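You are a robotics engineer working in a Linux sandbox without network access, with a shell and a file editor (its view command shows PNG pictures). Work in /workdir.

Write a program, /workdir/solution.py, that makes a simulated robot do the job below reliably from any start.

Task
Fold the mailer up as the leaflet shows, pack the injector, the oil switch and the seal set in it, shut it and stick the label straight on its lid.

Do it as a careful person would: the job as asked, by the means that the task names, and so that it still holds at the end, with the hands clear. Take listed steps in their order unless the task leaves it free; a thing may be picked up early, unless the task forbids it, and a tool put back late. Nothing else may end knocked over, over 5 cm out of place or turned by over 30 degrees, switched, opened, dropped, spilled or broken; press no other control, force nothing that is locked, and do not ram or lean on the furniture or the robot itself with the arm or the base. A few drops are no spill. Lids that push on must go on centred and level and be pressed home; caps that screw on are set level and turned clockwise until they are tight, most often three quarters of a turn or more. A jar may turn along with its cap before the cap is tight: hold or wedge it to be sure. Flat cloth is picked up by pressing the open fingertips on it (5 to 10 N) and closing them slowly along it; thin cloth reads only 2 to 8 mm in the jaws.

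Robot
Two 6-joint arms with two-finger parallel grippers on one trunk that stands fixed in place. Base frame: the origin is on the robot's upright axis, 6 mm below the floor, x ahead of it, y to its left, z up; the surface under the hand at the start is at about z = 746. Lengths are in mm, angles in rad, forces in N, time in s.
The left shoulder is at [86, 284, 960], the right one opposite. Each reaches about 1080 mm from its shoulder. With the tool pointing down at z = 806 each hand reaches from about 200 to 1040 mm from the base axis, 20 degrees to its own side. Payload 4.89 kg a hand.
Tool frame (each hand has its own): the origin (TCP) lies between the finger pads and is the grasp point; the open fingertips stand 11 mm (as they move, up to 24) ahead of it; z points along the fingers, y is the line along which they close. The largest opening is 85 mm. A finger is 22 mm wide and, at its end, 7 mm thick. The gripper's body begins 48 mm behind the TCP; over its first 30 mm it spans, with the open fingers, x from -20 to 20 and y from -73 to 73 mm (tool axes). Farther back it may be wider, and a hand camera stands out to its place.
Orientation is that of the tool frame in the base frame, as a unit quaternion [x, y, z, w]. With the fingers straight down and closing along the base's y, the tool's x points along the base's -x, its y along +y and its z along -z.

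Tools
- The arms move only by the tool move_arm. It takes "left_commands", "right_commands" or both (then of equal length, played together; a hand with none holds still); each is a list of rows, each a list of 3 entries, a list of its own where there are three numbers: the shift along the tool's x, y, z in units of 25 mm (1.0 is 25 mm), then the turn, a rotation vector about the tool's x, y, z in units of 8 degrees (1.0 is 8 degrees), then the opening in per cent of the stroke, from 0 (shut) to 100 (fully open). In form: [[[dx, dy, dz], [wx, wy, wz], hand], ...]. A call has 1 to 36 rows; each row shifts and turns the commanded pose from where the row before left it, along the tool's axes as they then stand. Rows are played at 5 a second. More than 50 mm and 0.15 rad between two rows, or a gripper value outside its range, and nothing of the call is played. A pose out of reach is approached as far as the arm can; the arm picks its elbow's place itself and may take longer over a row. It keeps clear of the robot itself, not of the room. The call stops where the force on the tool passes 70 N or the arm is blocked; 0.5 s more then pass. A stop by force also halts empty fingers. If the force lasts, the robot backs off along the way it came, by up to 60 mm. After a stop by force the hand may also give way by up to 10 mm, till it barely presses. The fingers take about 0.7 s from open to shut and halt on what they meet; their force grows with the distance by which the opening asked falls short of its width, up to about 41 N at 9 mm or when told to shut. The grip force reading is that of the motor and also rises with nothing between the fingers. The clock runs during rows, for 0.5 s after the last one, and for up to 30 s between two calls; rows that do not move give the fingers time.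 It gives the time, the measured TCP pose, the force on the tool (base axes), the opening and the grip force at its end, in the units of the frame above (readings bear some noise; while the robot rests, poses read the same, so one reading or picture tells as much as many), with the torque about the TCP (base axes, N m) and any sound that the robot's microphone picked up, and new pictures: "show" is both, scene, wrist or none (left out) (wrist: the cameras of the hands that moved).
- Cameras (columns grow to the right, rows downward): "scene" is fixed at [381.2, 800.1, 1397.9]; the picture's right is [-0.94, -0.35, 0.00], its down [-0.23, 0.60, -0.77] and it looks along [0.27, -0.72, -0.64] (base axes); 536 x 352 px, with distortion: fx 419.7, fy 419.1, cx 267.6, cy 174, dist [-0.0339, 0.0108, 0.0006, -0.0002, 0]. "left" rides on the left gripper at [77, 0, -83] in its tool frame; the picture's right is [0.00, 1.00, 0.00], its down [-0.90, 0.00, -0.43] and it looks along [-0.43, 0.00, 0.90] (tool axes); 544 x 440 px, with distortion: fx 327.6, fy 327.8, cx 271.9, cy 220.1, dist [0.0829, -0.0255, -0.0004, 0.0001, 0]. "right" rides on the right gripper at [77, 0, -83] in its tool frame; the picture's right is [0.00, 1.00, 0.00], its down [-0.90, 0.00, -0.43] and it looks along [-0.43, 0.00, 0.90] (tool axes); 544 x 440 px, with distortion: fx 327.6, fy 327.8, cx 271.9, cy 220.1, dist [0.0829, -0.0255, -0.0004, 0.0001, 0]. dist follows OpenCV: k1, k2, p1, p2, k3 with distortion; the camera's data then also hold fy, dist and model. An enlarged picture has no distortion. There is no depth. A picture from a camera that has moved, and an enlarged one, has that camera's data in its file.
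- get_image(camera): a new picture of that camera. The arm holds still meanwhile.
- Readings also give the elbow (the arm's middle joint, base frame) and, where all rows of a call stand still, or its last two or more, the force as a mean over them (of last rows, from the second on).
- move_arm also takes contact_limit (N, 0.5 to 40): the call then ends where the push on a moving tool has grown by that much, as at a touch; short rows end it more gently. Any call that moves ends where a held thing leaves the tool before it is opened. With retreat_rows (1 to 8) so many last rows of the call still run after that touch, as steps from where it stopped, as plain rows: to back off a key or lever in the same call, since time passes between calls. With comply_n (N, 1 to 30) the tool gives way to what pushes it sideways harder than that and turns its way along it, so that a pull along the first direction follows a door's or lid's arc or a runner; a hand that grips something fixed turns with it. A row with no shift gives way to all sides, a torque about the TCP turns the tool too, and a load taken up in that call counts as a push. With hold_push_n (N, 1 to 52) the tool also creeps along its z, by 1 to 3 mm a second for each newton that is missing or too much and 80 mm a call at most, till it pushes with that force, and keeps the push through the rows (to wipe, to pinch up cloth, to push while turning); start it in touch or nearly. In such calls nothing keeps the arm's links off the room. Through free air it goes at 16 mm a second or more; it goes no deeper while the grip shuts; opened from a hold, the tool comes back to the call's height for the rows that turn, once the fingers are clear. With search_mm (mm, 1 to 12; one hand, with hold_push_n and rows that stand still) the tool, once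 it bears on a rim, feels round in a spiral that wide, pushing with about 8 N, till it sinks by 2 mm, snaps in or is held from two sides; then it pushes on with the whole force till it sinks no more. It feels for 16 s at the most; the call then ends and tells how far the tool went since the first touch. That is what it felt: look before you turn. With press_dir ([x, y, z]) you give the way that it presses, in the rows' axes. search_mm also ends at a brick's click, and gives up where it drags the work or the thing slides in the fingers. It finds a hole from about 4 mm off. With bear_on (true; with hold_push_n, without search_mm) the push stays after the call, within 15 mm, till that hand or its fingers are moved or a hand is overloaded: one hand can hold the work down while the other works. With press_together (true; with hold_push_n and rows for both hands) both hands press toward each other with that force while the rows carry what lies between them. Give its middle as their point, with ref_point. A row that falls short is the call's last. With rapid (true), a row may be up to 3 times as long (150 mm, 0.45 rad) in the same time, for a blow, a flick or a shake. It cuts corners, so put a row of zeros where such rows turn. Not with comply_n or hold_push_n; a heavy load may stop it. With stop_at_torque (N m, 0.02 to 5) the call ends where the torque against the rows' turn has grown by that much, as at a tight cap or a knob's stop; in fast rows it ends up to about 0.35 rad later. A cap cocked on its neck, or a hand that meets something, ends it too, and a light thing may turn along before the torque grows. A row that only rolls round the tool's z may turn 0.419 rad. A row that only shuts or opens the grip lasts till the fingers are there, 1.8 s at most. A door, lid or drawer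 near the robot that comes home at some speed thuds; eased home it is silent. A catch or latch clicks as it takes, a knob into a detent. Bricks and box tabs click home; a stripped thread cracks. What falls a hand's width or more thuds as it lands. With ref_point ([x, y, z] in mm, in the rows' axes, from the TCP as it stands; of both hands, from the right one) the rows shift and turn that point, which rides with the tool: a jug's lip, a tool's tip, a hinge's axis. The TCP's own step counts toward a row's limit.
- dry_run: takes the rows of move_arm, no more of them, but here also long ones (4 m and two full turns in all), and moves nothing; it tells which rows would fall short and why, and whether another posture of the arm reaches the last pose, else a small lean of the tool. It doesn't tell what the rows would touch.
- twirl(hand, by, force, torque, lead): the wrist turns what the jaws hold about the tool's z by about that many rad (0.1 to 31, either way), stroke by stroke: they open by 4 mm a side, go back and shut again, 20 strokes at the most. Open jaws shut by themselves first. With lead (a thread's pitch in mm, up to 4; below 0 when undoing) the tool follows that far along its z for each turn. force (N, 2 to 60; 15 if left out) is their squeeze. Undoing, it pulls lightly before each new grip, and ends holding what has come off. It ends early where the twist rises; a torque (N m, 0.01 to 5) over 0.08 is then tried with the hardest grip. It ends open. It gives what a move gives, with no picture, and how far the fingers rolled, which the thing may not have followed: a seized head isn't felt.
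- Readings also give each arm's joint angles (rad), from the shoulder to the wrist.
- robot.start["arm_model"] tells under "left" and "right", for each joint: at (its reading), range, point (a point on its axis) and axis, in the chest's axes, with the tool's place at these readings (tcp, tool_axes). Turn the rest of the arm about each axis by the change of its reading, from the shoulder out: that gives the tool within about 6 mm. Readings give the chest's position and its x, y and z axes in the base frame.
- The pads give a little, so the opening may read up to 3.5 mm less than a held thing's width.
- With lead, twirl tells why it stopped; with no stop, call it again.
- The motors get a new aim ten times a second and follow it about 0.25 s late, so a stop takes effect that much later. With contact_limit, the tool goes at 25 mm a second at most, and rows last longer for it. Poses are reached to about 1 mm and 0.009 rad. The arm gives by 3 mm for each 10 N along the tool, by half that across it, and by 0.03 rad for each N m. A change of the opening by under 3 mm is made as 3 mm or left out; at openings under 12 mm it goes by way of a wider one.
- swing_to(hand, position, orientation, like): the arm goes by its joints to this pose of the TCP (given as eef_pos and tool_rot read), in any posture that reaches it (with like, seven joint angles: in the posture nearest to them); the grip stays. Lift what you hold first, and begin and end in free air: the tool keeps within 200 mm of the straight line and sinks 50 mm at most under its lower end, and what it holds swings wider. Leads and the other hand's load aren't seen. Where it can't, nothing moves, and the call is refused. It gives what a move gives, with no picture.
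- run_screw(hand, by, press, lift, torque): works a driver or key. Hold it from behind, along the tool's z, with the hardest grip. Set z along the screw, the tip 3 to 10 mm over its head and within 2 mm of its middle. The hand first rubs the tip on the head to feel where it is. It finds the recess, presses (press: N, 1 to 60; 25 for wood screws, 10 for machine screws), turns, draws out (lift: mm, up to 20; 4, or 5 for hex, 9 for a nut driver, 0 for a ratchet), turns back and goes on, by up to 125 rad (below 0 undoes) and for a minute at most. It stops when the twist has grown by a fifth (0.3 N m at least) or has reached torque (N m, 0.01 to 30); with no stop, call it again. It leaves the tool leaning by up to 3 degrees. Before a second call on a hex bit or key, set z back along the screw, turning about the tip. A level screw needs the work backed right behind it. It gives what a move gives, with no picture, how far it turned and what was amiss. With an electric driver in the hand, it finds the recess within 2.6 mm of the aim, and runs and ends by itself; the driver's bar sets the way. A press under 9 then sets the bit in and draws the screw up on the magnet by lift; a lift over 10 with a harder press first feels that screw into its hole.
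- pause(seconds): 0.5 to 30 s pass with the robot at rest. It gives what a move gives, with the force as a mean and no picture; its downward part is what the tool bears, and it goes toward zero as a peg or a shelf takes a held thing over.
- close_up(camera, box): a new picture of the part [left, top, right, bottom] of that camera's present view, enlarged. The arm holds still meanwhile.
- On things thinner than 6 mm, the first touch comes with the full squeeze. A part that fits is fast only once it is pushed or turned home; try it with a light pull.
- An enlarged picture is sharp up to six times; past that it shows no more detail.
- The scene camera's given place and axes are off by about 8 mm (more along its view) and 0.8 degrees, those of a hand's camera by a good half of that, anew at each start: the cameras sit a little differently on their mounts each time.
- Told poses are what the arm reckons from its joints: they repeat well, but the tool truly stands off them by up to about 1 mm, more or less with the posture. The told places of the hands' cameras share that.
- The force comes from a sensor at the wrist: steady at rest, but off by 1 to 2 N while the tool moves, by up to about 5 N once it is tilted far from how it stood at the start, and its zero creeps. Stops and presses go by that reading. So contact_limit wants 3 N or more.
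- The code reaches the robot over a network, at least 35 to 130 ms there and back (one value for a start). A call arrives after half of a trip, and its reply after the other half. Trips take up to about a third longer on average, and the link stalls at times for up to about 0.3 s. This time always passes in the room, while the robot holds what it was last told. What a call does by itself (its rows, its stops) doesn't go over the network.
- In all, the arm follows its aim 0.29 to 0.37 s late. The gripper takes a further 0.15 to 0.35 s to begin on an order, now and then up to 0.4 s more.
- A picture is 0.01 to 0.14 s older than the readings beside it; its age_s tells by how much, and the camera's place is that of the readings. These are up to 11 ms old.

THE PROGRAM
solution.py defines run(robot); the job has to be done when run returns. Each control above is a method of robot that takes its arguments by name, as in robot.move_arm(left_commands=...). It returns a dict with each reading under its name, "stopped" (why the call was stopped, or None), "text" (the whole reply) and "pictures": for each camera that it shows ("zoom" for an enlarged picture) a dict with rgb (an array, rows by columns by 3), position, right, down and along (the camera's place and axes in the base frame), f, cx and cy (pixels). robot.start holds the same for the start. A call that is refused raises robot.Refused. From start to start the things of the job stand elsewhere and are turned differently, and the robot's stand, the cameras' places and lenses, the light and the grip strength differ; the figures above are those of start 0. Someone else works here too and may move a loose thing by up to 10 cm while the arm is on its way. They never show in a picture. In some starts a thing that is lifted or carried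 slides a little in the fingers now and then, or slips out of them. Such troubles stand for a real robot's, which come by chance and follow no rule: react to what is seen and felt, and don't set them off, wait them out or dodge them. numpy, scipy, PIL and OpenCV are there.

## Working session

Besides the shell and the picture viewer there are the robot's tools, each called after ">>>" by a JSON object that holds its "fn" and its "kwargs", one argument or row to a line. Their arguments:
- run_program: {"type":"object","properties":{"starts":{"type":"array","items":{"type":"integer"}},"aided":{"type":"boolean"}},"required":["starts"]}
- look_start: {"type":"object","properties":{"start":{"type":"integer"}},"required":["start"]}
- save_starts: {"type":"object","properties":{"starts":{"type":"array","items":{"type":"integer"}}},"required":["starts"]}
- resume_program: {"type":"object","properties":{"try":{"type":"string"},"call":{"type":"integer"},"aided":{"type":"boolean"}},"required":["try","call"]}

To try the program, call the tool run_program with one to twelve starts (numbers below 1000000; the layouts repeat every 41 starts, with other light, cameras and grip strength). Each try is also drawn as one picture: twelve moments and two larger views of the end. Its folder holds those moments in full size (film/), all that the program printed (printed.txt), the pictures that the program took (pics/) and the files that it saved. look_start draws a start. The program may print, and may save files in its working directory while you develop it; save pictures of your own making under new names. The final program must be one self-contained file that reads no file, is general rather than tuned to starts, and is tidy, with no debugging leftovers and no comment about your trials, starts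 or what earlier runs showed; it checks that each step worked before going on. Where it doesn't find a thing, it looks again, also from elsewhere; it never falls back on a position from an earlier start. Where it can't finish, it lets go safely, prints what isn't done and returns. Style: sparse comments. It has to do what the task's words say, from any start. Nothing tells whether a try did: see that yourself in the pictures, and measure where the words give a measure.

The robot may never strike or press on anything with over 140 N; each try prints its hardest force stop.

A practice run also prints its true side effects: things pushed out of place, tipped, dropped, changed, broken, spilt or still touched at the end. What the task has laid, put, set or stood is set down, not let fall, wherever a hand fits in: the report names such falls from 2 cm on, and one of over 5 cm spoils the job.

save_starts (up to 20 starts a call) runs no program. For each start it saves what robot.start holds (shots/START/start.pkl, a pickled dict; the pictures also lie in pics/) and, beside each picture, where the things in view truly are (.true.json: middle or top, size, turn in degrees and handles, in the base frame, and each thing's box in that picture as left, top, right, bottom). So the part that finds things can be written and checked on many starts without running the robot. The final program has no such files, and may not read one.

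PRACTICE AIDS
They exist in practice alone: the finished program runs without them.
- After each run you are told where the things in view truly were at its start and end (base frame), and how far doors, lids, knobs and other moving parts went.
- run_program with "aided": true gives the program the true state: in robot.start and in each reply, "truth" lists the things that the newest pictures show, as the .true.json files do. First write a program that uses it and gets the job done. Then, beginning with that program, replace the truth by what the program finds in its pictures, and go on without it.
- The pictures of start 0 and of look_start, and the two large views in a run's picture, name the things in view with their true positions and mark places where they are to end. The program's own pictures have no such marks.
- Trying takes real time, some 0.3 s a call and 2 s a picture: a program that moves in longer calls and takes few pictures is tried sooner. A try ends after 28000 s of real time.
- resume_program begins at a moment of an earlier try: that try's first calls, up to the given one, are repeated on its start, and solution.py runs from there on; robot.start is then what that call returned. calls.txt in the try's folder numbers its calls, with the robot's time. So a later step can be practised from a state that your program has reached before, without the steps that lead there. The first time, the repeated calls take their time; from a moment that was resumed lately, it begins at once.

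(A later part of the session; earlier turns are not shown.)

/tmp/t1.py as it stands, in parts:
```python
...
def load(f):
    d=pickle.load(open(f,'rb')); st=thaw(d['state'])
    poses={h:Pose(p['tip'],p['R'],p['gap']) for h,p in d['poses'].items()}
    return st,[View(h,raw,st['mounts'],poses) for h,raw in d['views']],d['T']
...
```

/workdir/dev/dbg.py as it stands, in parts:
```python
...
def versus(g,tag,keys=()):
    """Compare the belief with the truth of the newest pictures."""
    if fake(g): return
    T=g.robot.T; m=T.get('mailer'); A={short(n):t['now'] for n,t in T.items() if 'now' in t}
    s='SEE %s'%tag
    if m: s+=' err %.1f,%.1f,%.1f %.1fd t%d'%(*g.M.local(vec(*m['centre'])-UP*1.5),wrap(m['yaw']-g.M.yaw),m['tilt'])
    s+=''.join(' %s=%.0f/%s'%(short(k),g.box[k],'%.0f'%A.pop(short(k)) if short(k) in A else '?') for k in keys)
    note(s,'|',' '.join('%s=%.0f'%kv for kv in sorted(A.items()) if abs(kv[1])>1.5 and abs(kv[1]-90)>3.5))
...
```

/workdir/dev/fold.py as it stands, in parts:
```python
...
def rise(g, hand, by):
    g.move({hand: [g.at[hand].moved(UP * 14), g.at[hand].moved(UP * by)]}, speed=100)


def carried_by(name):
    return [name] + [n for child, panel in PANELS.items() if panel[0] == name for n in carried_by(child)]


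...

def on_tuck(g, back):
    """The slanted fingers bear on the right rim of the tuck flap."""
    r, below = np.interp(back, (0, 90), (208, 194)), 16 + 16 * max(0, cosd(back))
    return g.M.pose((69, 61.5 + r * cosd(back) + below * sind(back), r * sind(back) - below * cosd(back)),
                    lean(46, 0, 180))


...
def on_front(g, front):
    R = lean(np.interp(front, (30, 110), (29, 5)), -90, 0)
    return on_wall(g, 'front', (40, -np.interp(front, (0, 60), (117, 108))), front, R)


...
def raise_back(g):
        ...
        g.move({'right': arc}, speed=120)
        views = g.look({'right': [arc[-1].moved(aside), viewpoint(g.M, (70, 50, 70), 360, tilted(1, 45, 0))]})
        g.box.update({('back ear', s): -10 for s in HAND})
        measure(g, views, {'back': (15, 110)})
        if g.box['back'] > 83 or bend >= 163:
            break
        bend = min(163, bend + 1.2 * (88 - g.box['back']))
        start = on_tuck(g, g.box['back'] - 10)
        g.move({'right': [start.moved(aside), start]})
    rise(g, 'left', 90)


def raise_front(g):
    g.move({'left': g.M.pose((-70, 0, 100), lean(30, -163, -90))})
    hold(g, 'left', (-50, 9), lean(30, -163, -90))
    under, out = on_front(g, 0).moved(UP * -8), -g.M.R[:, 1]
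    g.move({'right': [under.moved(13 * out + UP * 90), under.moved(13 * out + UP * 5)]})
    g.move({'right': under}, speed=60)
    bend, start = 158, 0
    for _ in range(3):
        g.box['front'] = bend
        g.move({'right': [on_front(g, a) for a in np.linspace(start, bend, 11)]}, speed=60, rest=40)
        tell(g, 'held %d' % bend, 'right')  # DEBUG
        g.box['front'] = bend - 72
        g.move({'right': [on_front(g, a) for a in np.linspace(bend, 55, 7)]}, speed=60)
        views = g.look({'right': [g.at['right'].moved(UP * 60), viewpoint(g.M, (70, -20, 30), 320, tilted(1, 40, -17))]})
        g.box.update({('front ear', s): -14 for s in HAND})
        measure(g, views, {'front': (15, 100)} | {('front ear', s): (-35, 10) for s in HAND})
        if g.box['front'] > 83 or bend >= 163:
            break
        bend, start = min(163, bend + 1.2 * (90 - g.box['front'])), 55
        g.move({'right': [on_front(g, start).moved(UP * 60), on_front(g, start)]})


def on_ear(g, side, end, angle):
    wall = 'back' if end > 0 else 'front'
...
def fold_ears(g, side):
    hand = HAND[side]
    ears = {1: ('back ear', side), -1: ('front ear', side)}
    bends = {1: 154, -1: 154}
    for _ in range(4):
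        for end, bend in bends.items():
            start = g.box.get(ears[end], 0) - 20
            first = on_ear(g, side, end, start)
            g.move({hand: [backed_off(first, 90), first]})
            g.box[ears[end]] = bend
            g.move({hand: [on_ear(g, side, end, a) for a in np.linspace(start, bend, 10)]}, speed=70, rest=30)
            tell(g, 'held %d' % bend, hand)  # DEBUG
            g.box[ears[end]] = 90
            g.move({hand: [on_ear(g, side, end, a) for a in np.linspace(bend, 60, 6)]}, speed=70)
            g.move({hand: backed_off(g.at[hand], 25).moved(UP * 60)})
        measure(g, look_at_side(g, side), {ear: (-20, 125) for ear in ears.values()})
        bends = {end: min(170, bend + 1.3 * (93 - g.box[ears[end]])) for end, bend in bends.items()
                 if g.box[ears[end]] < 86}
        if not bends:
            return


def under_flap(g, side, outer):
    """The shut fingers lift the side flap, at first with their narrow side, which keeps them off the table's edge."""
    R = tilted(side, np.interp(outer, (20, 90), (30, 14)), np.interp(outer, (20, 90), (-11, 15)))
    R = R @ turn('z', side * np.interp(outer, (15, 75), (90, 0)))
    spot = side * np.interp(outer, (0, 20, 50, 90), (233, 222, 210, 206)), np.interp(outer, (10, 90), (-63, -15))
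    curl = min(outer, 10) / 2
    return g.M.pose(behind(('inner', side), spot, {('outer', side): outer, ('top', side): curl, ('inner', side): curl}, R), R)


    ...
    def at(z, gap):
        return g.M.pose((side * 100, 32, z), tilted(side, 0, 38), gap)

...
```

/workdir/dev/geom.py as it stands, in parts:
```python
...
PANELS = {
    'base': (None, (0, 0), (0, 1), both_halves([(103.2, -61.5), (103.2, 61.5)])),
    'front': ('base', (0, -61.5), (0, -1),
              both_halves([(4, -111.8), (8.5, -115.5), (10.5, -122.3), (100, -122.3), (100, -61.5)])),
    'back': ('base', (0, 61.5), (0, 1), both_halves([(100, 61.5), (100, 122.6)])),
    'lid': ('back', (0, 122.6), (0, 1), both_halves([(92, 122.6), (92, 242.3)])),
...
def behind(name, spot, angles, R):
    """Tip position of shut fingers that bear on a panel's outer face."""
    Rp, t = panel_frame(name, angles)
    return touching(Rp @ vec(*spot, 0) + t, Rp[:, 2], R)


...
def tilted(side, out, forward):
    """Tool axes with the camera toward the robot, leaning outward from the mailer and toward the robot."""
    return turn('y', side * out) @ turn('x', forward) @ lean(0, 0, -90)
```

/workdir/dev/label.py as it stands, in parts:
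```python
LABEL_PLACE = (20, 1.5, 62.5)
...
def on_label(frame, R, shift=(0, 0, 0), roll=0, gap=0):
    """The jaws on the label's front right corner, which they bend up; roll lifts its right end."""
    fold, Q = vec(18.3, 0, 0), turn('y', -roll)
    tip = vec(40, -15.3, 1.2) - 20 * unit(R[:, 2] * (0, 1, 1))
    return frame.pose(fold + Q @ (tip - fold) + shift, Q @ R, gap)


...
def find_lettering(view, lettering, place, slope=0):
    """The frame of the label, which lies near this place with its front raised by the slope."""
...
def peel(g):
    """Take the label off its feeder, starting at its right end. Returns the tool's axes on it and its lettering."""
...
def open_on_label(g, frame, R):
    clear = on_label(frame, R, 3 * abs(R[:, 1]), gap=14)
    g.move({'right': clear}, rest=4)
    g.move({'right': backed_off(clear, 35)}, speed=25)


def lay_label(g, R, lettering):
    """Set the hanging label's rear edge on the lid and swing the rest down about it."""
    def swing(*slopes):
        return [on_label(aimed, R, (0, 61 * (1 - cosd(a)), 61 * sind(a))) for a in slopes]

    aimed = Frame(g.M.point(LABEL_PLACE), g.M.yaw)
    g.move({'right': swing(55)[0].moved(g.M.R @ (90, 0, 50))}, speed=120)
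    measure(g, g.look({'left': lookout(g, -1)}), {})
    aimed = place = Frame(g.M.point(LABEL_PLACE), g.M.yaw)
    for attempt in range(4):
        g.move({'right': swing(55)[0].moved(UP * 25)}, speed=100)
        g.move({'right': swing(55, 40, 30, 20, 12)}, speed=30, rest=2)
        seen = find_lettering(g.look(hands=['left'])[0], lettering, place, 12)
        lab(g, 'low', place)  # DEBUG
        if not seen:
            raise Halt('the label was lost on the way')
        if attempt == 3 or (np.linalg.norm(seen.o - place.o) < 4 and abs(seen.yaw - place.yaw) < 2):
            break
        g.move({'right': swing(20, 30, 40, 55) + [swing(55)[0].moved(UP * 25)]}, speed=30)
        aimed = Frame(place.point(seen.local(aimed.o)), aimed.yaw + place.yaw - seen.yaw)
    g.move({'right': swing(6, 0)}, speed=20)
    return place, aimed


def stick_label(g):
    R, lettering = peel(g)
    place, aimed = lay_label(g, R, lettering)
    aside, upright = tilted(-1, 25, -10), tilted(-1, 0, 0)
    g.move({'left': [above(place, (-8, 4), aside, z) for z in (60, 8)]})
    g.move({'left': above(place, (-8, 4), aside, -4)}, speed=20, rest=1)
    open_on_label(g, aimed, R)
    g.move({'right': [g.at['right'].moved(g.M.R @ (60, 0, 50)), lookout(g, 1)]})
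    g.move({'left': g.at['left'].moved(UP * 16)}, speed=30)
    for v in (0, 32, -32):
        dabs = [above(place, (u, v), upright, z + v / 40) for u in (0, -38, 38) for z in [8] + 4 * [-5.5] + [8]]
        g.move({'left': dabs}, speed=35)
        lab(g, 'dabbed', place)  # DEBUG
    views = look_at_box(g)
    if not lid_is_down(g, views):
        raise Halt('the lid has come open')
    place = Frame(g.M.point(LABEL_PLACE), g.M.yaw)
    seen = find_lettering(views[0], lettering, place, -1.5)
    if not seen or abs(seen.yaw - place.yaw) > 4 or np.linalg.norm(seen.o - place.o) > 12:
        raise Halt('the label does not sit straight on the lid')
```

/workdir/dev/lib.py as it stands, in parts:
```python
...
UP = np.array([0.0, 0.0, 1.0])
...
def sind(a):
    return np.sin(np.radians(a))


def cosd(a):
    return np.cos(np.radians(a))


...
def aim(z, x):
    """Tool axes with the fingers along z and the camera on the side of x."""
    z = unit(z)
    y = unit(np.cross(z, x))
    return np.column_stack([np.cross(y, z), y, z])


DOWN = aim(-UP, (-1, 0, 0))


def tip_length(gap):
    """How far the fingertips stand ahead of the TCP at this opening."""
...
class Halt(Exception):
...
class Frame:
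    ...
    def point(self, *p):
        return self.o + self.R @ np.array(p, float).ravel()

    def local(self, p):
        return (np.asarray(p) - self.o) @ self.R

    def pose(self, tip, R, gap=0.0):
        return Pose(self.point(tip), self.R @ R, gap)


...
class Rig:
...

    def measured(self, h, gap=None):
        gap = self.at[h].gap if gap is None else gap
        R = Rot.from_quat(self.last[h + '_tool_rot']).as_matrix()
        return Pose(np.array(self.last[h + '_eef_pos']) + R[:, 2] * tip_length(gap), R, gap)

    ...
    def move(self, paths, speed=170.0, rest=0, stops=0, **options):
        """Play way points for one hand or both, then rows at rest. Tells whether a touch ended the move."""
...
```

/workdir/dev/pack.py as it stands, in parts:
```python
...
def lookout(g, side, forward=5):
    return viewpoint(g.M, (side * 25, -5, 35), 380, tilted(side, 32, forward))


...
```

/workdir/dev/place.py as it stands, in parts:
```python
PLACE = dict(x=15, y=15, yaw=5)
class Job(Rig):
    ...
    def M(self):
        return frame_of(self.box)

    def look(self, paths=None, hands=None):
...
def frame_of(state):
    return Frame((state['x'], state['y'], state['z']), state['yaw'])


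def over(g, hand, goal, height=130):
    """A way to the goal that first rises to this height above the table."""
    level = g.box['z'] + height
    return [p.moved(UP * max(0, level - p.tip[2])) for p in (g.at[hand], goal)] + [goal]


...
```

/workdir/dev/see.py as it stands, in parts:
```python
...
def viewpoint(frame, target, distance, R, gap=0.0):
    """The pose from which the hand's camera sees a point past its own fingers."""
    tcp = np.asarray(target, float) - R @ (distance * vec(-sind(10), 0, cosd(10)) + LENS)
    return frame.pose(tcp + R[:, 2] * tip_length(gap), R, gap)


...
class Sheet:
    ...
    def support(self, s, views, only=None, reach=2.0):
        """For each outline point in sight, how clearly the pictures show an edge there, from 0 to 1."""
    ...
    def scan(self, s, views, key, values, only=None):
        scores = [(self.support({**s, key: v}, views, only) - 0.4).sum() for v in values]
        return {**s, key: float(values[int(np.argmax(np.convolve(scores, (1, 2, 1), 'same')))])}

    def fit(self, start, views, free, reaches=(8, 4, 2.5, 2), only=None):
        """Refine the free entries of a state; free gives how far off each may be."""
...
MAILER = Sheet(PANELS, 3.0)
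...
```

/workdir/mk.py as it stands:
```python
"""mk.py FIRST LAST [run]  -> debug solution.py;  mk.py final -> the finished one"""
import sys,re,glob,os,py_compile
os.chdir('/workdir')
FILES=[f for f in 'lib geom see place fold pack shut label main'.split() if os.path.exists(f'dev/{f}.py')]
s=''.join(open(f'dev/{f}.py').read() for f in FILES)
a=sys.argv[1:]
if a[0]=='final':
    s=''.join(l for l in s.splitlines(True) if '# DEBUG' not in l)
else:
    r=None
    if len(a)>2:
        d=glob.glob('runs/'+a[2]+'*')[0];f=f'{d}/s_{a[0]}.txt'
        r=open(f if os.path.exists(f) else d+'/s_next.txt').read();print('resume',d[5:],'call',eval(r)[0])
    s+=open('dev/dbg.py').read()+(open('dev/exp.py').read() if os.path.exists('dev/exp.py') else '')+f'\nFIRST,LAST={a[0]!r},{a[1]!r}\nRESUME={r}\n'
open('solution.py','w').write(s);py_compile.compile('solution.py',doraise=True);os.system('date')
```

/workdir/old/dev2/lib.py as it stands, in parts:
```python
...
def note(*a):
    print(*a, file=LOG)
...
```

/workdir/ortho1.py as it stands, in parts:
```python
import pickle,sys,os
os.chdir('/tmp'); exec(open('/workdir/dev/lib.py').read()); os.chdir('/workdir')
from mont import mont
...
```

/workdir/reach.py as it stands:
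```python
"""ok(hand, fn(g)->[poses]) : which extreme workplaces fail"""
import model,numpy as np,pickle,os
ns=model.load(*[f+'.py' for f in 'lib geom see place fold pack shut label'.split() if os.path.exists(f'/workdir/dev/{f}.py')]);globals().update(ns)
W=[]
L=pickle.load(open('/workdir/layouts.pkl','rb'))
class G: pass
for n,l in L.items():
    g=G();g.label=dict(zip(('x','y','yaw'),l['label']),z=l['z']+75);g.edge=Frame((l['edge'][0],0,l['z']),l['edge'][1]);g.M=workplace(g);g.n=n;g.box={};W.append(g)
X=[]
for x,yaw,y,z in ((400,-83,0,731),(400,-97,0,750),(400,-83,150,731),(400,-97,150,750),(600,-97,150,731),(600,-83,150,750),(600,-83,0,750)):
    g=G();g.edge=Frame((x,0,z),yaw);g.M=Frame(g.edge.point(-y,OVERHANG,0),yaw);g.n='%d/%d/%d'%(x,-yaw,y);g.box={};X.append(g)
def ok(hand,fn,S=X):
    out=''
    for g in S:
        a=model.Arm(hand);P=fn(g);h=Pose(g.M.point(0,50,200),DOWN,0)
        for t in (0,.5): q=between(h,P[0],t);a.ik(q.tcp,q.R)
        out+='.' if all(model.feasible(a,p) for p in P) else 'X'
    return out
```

```bash
cd /workdir; grep -n "DOWN" *.py dev/*.py | grep -v solution | head; python3 - <<'E'
def sub(f,a,b):
    s=open(f).read(); assert s.count(a)==1,(f,a,s.count(a)); open(f,'w').write(s.replace(a,b))
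sub('dev/lib.py',"DOWN = aim(-UP, (-1, 0, 0))\n\n\n","")
s=open('dev/fold.py').read()
i=s.index('def measure'); j=s.index('def on_tuck')
s=s[:i]+'''def match(guess, views, ranges):
    """How well the mailer fits the pictures near this guess, and its state there."""
    moved = [n for name in ranges for n in carried_by(name)]
    state = MAILER.fit(guess, views, dict(x=6, y=6, yaw=3), (16, 10, 5), [n for n in PANELS if n not in moved])
    for name, (low, high) in ranges.items():
        state = MAILER.scan(state, views, name, np.arange(low, high, 1.0), carried_by(name))
    loose = {n: 2 for n in PANELS if abs(state.get(n, 0)) > 20} | {n: 5 for n in moved}
    state = MAILER.fit(state, views, dict(x=3, y=3, yaw=1) | loose, (8, 4, 2.5, 2))
    return (MAILER.support(state, views, moved) - 0.5).sum(), state


def search_around(state, views):
    fits = [MAILER.fit(dict(state, x=state['x'] + dx, y=state['y'] + dy), views, PLACE, (16, 12, 6, 3))
            for dx in range(-100, 101, 25) for dy in range(-100, 101, 25)]
    return max(fits, key=lambda s: (MAILER.support(s, views) - 0.5).sum())


def measure(g, views, ranges):
    """Update the mailer's place and the angles of the panels named, which lie within the ranges given."""
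    score, state = match(g.box, views, ranges)
    if score <= 0:
        poses = {view.hand: g.at[view.hand] for view in views}
        views = g.look({h: p.moved(UP * 40) for h, p in poses.items()})
        score, state = match(search_around(g.box, views), views + g.look(poses), ranges)
        note('SEARCHED')  # DEBUG
    if score <= 0:
        raise Halt('the mailer is not as expected')
    g.box = state
    versus(g, 'measure %.2f' % MAILER.support(state, views).mean(), [n for k in ranges for n in carried_by(k) if abs(state[n]) > 3])  # DEBUG


'''+s[j:]
open('dev/fold.py','w').write(s)
sub('dev/fold.py',"""        views = g.look({'right': [g.at['right'].moved(UP * 60), viewpoint(g.M, (70, -20, 30), 320, tilted(1, 40, -17))]})
""","""        vantage = viewpoint(g.M, (70, -20, 30), 320, tilted(1, 40, -17))
        views = g.look({'right': [g.at['right'].moved(UP * 60), vantage]})
""")
sub('dev/fold.py',"""    curl = min(outer, 10) / 2
    return g.M.pose(behind(('inner', side), spot, {('outer', side): outer, ('top', side): curl, ('inner', side): curl}, R), R)
""","""    angles = {('outer', side): outer} | {(n, side): min(outer, 10) / 2 for n in ('top', 'inner')}
    return g.M.pose(behind(('inner', side), spot, angles, R), R)
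""")
sub('dev/fold.py',"""        g.move({'right': [start.moved(aside), start]})
    rise(g, 'left', 90)
""","""        g.move({'right': [start.moved(aside), start]})
    if g.box['back'] < 70:
        raise Halt('the back wall does not stay up')
    rise(g, 'left', 90)
""")
sub('dev/fold.py',"""        g.move({'right': [on_front(g, start).moved(UP * 60), on_front(g, start)]})
""","""        g.move({'right': [on_front(g, start).moved(UP * 60), on_front(g, start)]})
    if g.box['front'] < 70:
        raise Halt('the front wall does not stay up')
""")
sub('dev/fold.py',"""        if not bends:
            return
""","""        if not bends:
            break
    if min(g.box[ear] for ear in ears.values()) < 76:
        raise Halt('the %s ears do not stay folded in' % hand)
""")
s=open('dev/label.py').read()
i=s.index('def lay_label'); j=s.index("    aside, upright = tilted(-1, 25, -10)")
s=s[:i]+'''def hinged(frame, R, *slopes):
    """The hand's poses while the label's rear edge lies in its place and its front is raised by these slopes."""
    return [on_label(frame, R, (0, 61 * (1 - cosd(a)), 61 * sind(a))) for a in slopes]


def lay_label(g, R, lettering):
    """Set the hanging label's rear edge on the lid and swing the rest down about it."""
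    aimed = Frame(g.M.point(LABEL_PLACE), g.M.yaw)
    g.move({'right': hinged(aimed, R, 55)[0].moved(g.M.R @ (90, 0, 50))}, speed=120)
    measure(g, g.look({'left': lookout(g, -1)}), {})
    aimed = place = Frame(g.M.point(LABEL_PLACE), g.M.yaw)
    for attempt in range(4):
        down = hinged(aimed, R, 55, 40, 30, 20, 12)
        g.move({'right': down[0].moved(UP * 25)}, speed=100)
        g.move({'right': down}, speed=30, rest=2)
        seen = (find_lettering(g.look(hands=['left'])[0], lettering, place, 12)
                or find_lettering(g.look({'left': lookout(g, -1, -14)})[0], lettering, place, 12))
        lab(g, 'low', place)  # DEBUG
        if not seen:
            raise Halt('the label is not seen over the lid')
        if attempt == 3 or (np.linalg.norm(seen.o - place.o) < 4 and abs(seen.yaw - place.yaw) < 2):
            break
        g.move({'right': down[::-1] + [down[0].moved(UP * 25)]}, speed=30)
        aimed = Frame(place.point(seen.local(aimed.o)), aimed.yaw + place.yaw - seen.yaw)
    g.move({'right': hinged(aimed, R, 6, 0)}, speed=20)
    return place, aimed


def put_label_back(g, R):
    down = hinged(frame_of(g.label), R, 55, 40, 20, 0)
    g.move({'right': over(g, 'right', down[0], 165) + down[1:]}, speed=50)
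    open_on_label(g, frame_of(g.label), R)


def stick_label(g):
    R, lettering = peel(g)
    try:
        place, aimed = lay_label(g, R, lettering)
    except Halt:
        put_label_back(g, R)
        raise
'''+s[j:]
s=s.replace("""    seen = find_lettering(views[0], lettering, place, -1.5)
""","""    seen = find_lettering(views[0], lettering, place, -1.5) or find_lettering(views[1], lettering, place, -1.5)
""")
open('dev/label.py','w').write(s)
E
cat > /tmp/t4.py <<'E'
exec(open('/tmp/t1.py').read().split("if __name__")[0])
rng=np.random.default_rng(0)
for f in 'v177 v185 v194 v231 v275 v317'.split():
  st,views,T=load('/workdir/runs/052_start56/%s.pkl'%f) if f!='v317' else load(sorted(glob.glob('/workdir/runs/052_start58/v*.pkl'))[-1])
  for k in range(3):
    s=st['box']; a=rng.uniform(0,6.3); r=rng.uniform(30,100); q=dict(s,x=s['x']+r*np.cos(a),y=s['y']+r*np.sin(a),yaw=s['yaw']+rng.uniform(-10,10))
    t0=time.time(); s0,b0=match(q,views,{}); s1,b=match(search_around(q,views),views,{})
    print(f,len(views),'off %.0f first %.0f (%.2f, err %.0f) then %.0f err %.1f %.1fd  %.0fs'%(r,s0,MAILER.support(b0,views).mean(),np.hypot(b0['x']-s['x'],b0['y']-s['y']),s1,np.hypot(b['x']-s['x'],b['y']-s['y']),b['yaw']-s['yaw'],time.time()-t0))
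E
python3 /tmp/t4.py; grep -h "SEE measure" runs/05[012]_*/log.txt | awk '{print $3}' | sort -n | head -12 | tr '\n' ' '
```

```text
reach.py:15:        a=model.Arm(hand);P=fn(g);h=Pose(g.M.point(0,50,200),DOWN,0)
dev/lib.py:46:DOWN = aim(-UP, (-1, 0, 0))
v177 2 off 49 first -175 (0.06, err 59) then 154 err 1.0 0.0d  5s
v177 2 off 87 first -155 (0.19, err 95) then 154 err 1.0 0.0d  5s
v177 2 off 81 first -127 (0.09, err 90) then 154 err 1.0 0.0d  4s
v185 2 off 87 first -101 (0.07, err 107) then 87 err 0.6 0.1d  4s
v185 2 off 32 first 87 (0.91, err 1) then 87 err 0.6 0.1d  4s
v185 2 off 90 first -149 (0.08, err 97) then 87 err 0.6 0.1d  5s
v194 2 off 60 first -135 (0.20, err 53) then 154 err 1.4 -0.0d  5s
v194 2 off 77 first -172 (0.12, err 76) then 154 err 1.4 -0.0d  5s
v194 2 off 57 first -151 (0.12, err 55) then 154 err 1.4 -0.0d  5s
v231 2 off 78 first -47 (0.33, err 82) then 103 err 0.9 0.3d  5s
v231 2 off 57 first -108 (0.08, err 63) then 103 err 0.8 0.3d  5s
v231 2 off 67 first -57 (0.20, err 65) then 103 err 0.8 0.3d  4s
v275 2 off 92 first -97 (0.07, err 90) then 217 err 2.0 0.0d  4s
v275 2 off 70 first -112 (0.24, err 68) then 217 err 2.0 0.0d  5s
v275 2 off 54 first -136 (0.20, err 50) then 217 err 2.0 0.0d  5s
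v317 2 off 46 first -137 (0.17, err 35) then 127 err 0.5 -0.2d  5s
v317 2 off 88 first -153 (0.15, err 83) then 127 err 0.5 -0.2d  5s
v317 2 off 91 first -47 (0.34, err 89) then 127 err 0.5 -0.2d  5s
0.16 0.79 0.81 0.83 0.83 0.84 0.84 0.84 0.84 0.84 0.84 0.85 
```

```bash
cd /workdir; sed -i 's/,DOWN,0)/,aim(-UP,(-1,0,0)),0)/' reach.py; timeout 500 python3 off.py survey stick_label 0 16 2>&1 | tail -12; python3 mk.py survey stick_label; cat st.sh
```

```text
push_back:8<pack:10 HANDS 11
push_back:9<pack:10 HANDS 13
let_go:2<push_back:10 HANDS 13
inspect:2<pack:13 HANDS 15
pinch_tuck:2<fold_wing:3 r KNUCKLE/tuck -1; l KNUCKLE/tuck -1
grip_wall:2<fold_tuck:2 r LINK/front 4
grip_wall:3<fold_tuck:2 r LINK/front 4; r KNUCKLE/front ear+ 4; r KNUCKLE/outer+ 0; r KNUCKLE/top+ -0; r KNUCKLE/inner+ -0
fold_tuck:4 l KNUCKLE/tuck 1
fold_tuck:7 l KNUCKLE/tuck 2
fold_tuck:9 r LINK/front 4
swing_lid:14<shut:3 l LINK/lid -0
time [613, 651]
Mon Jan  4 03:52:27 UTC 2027
#!/bin/bash
# summary of the last run's starts
cd /workdir; r=${1:-$(ls runs | tail -1 | cut -c1-3)}
for d in runs/${r}_*; do echo "== $d $(grep STAGE $d/log.txt | tail -1) $(grep -E 'HALT|CRASH|DONE|Error' $d/log.txt | cut -c1-150)"; grep -E "${2:-SEE end}" $d/log.txt | cut -c1-150; done
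```

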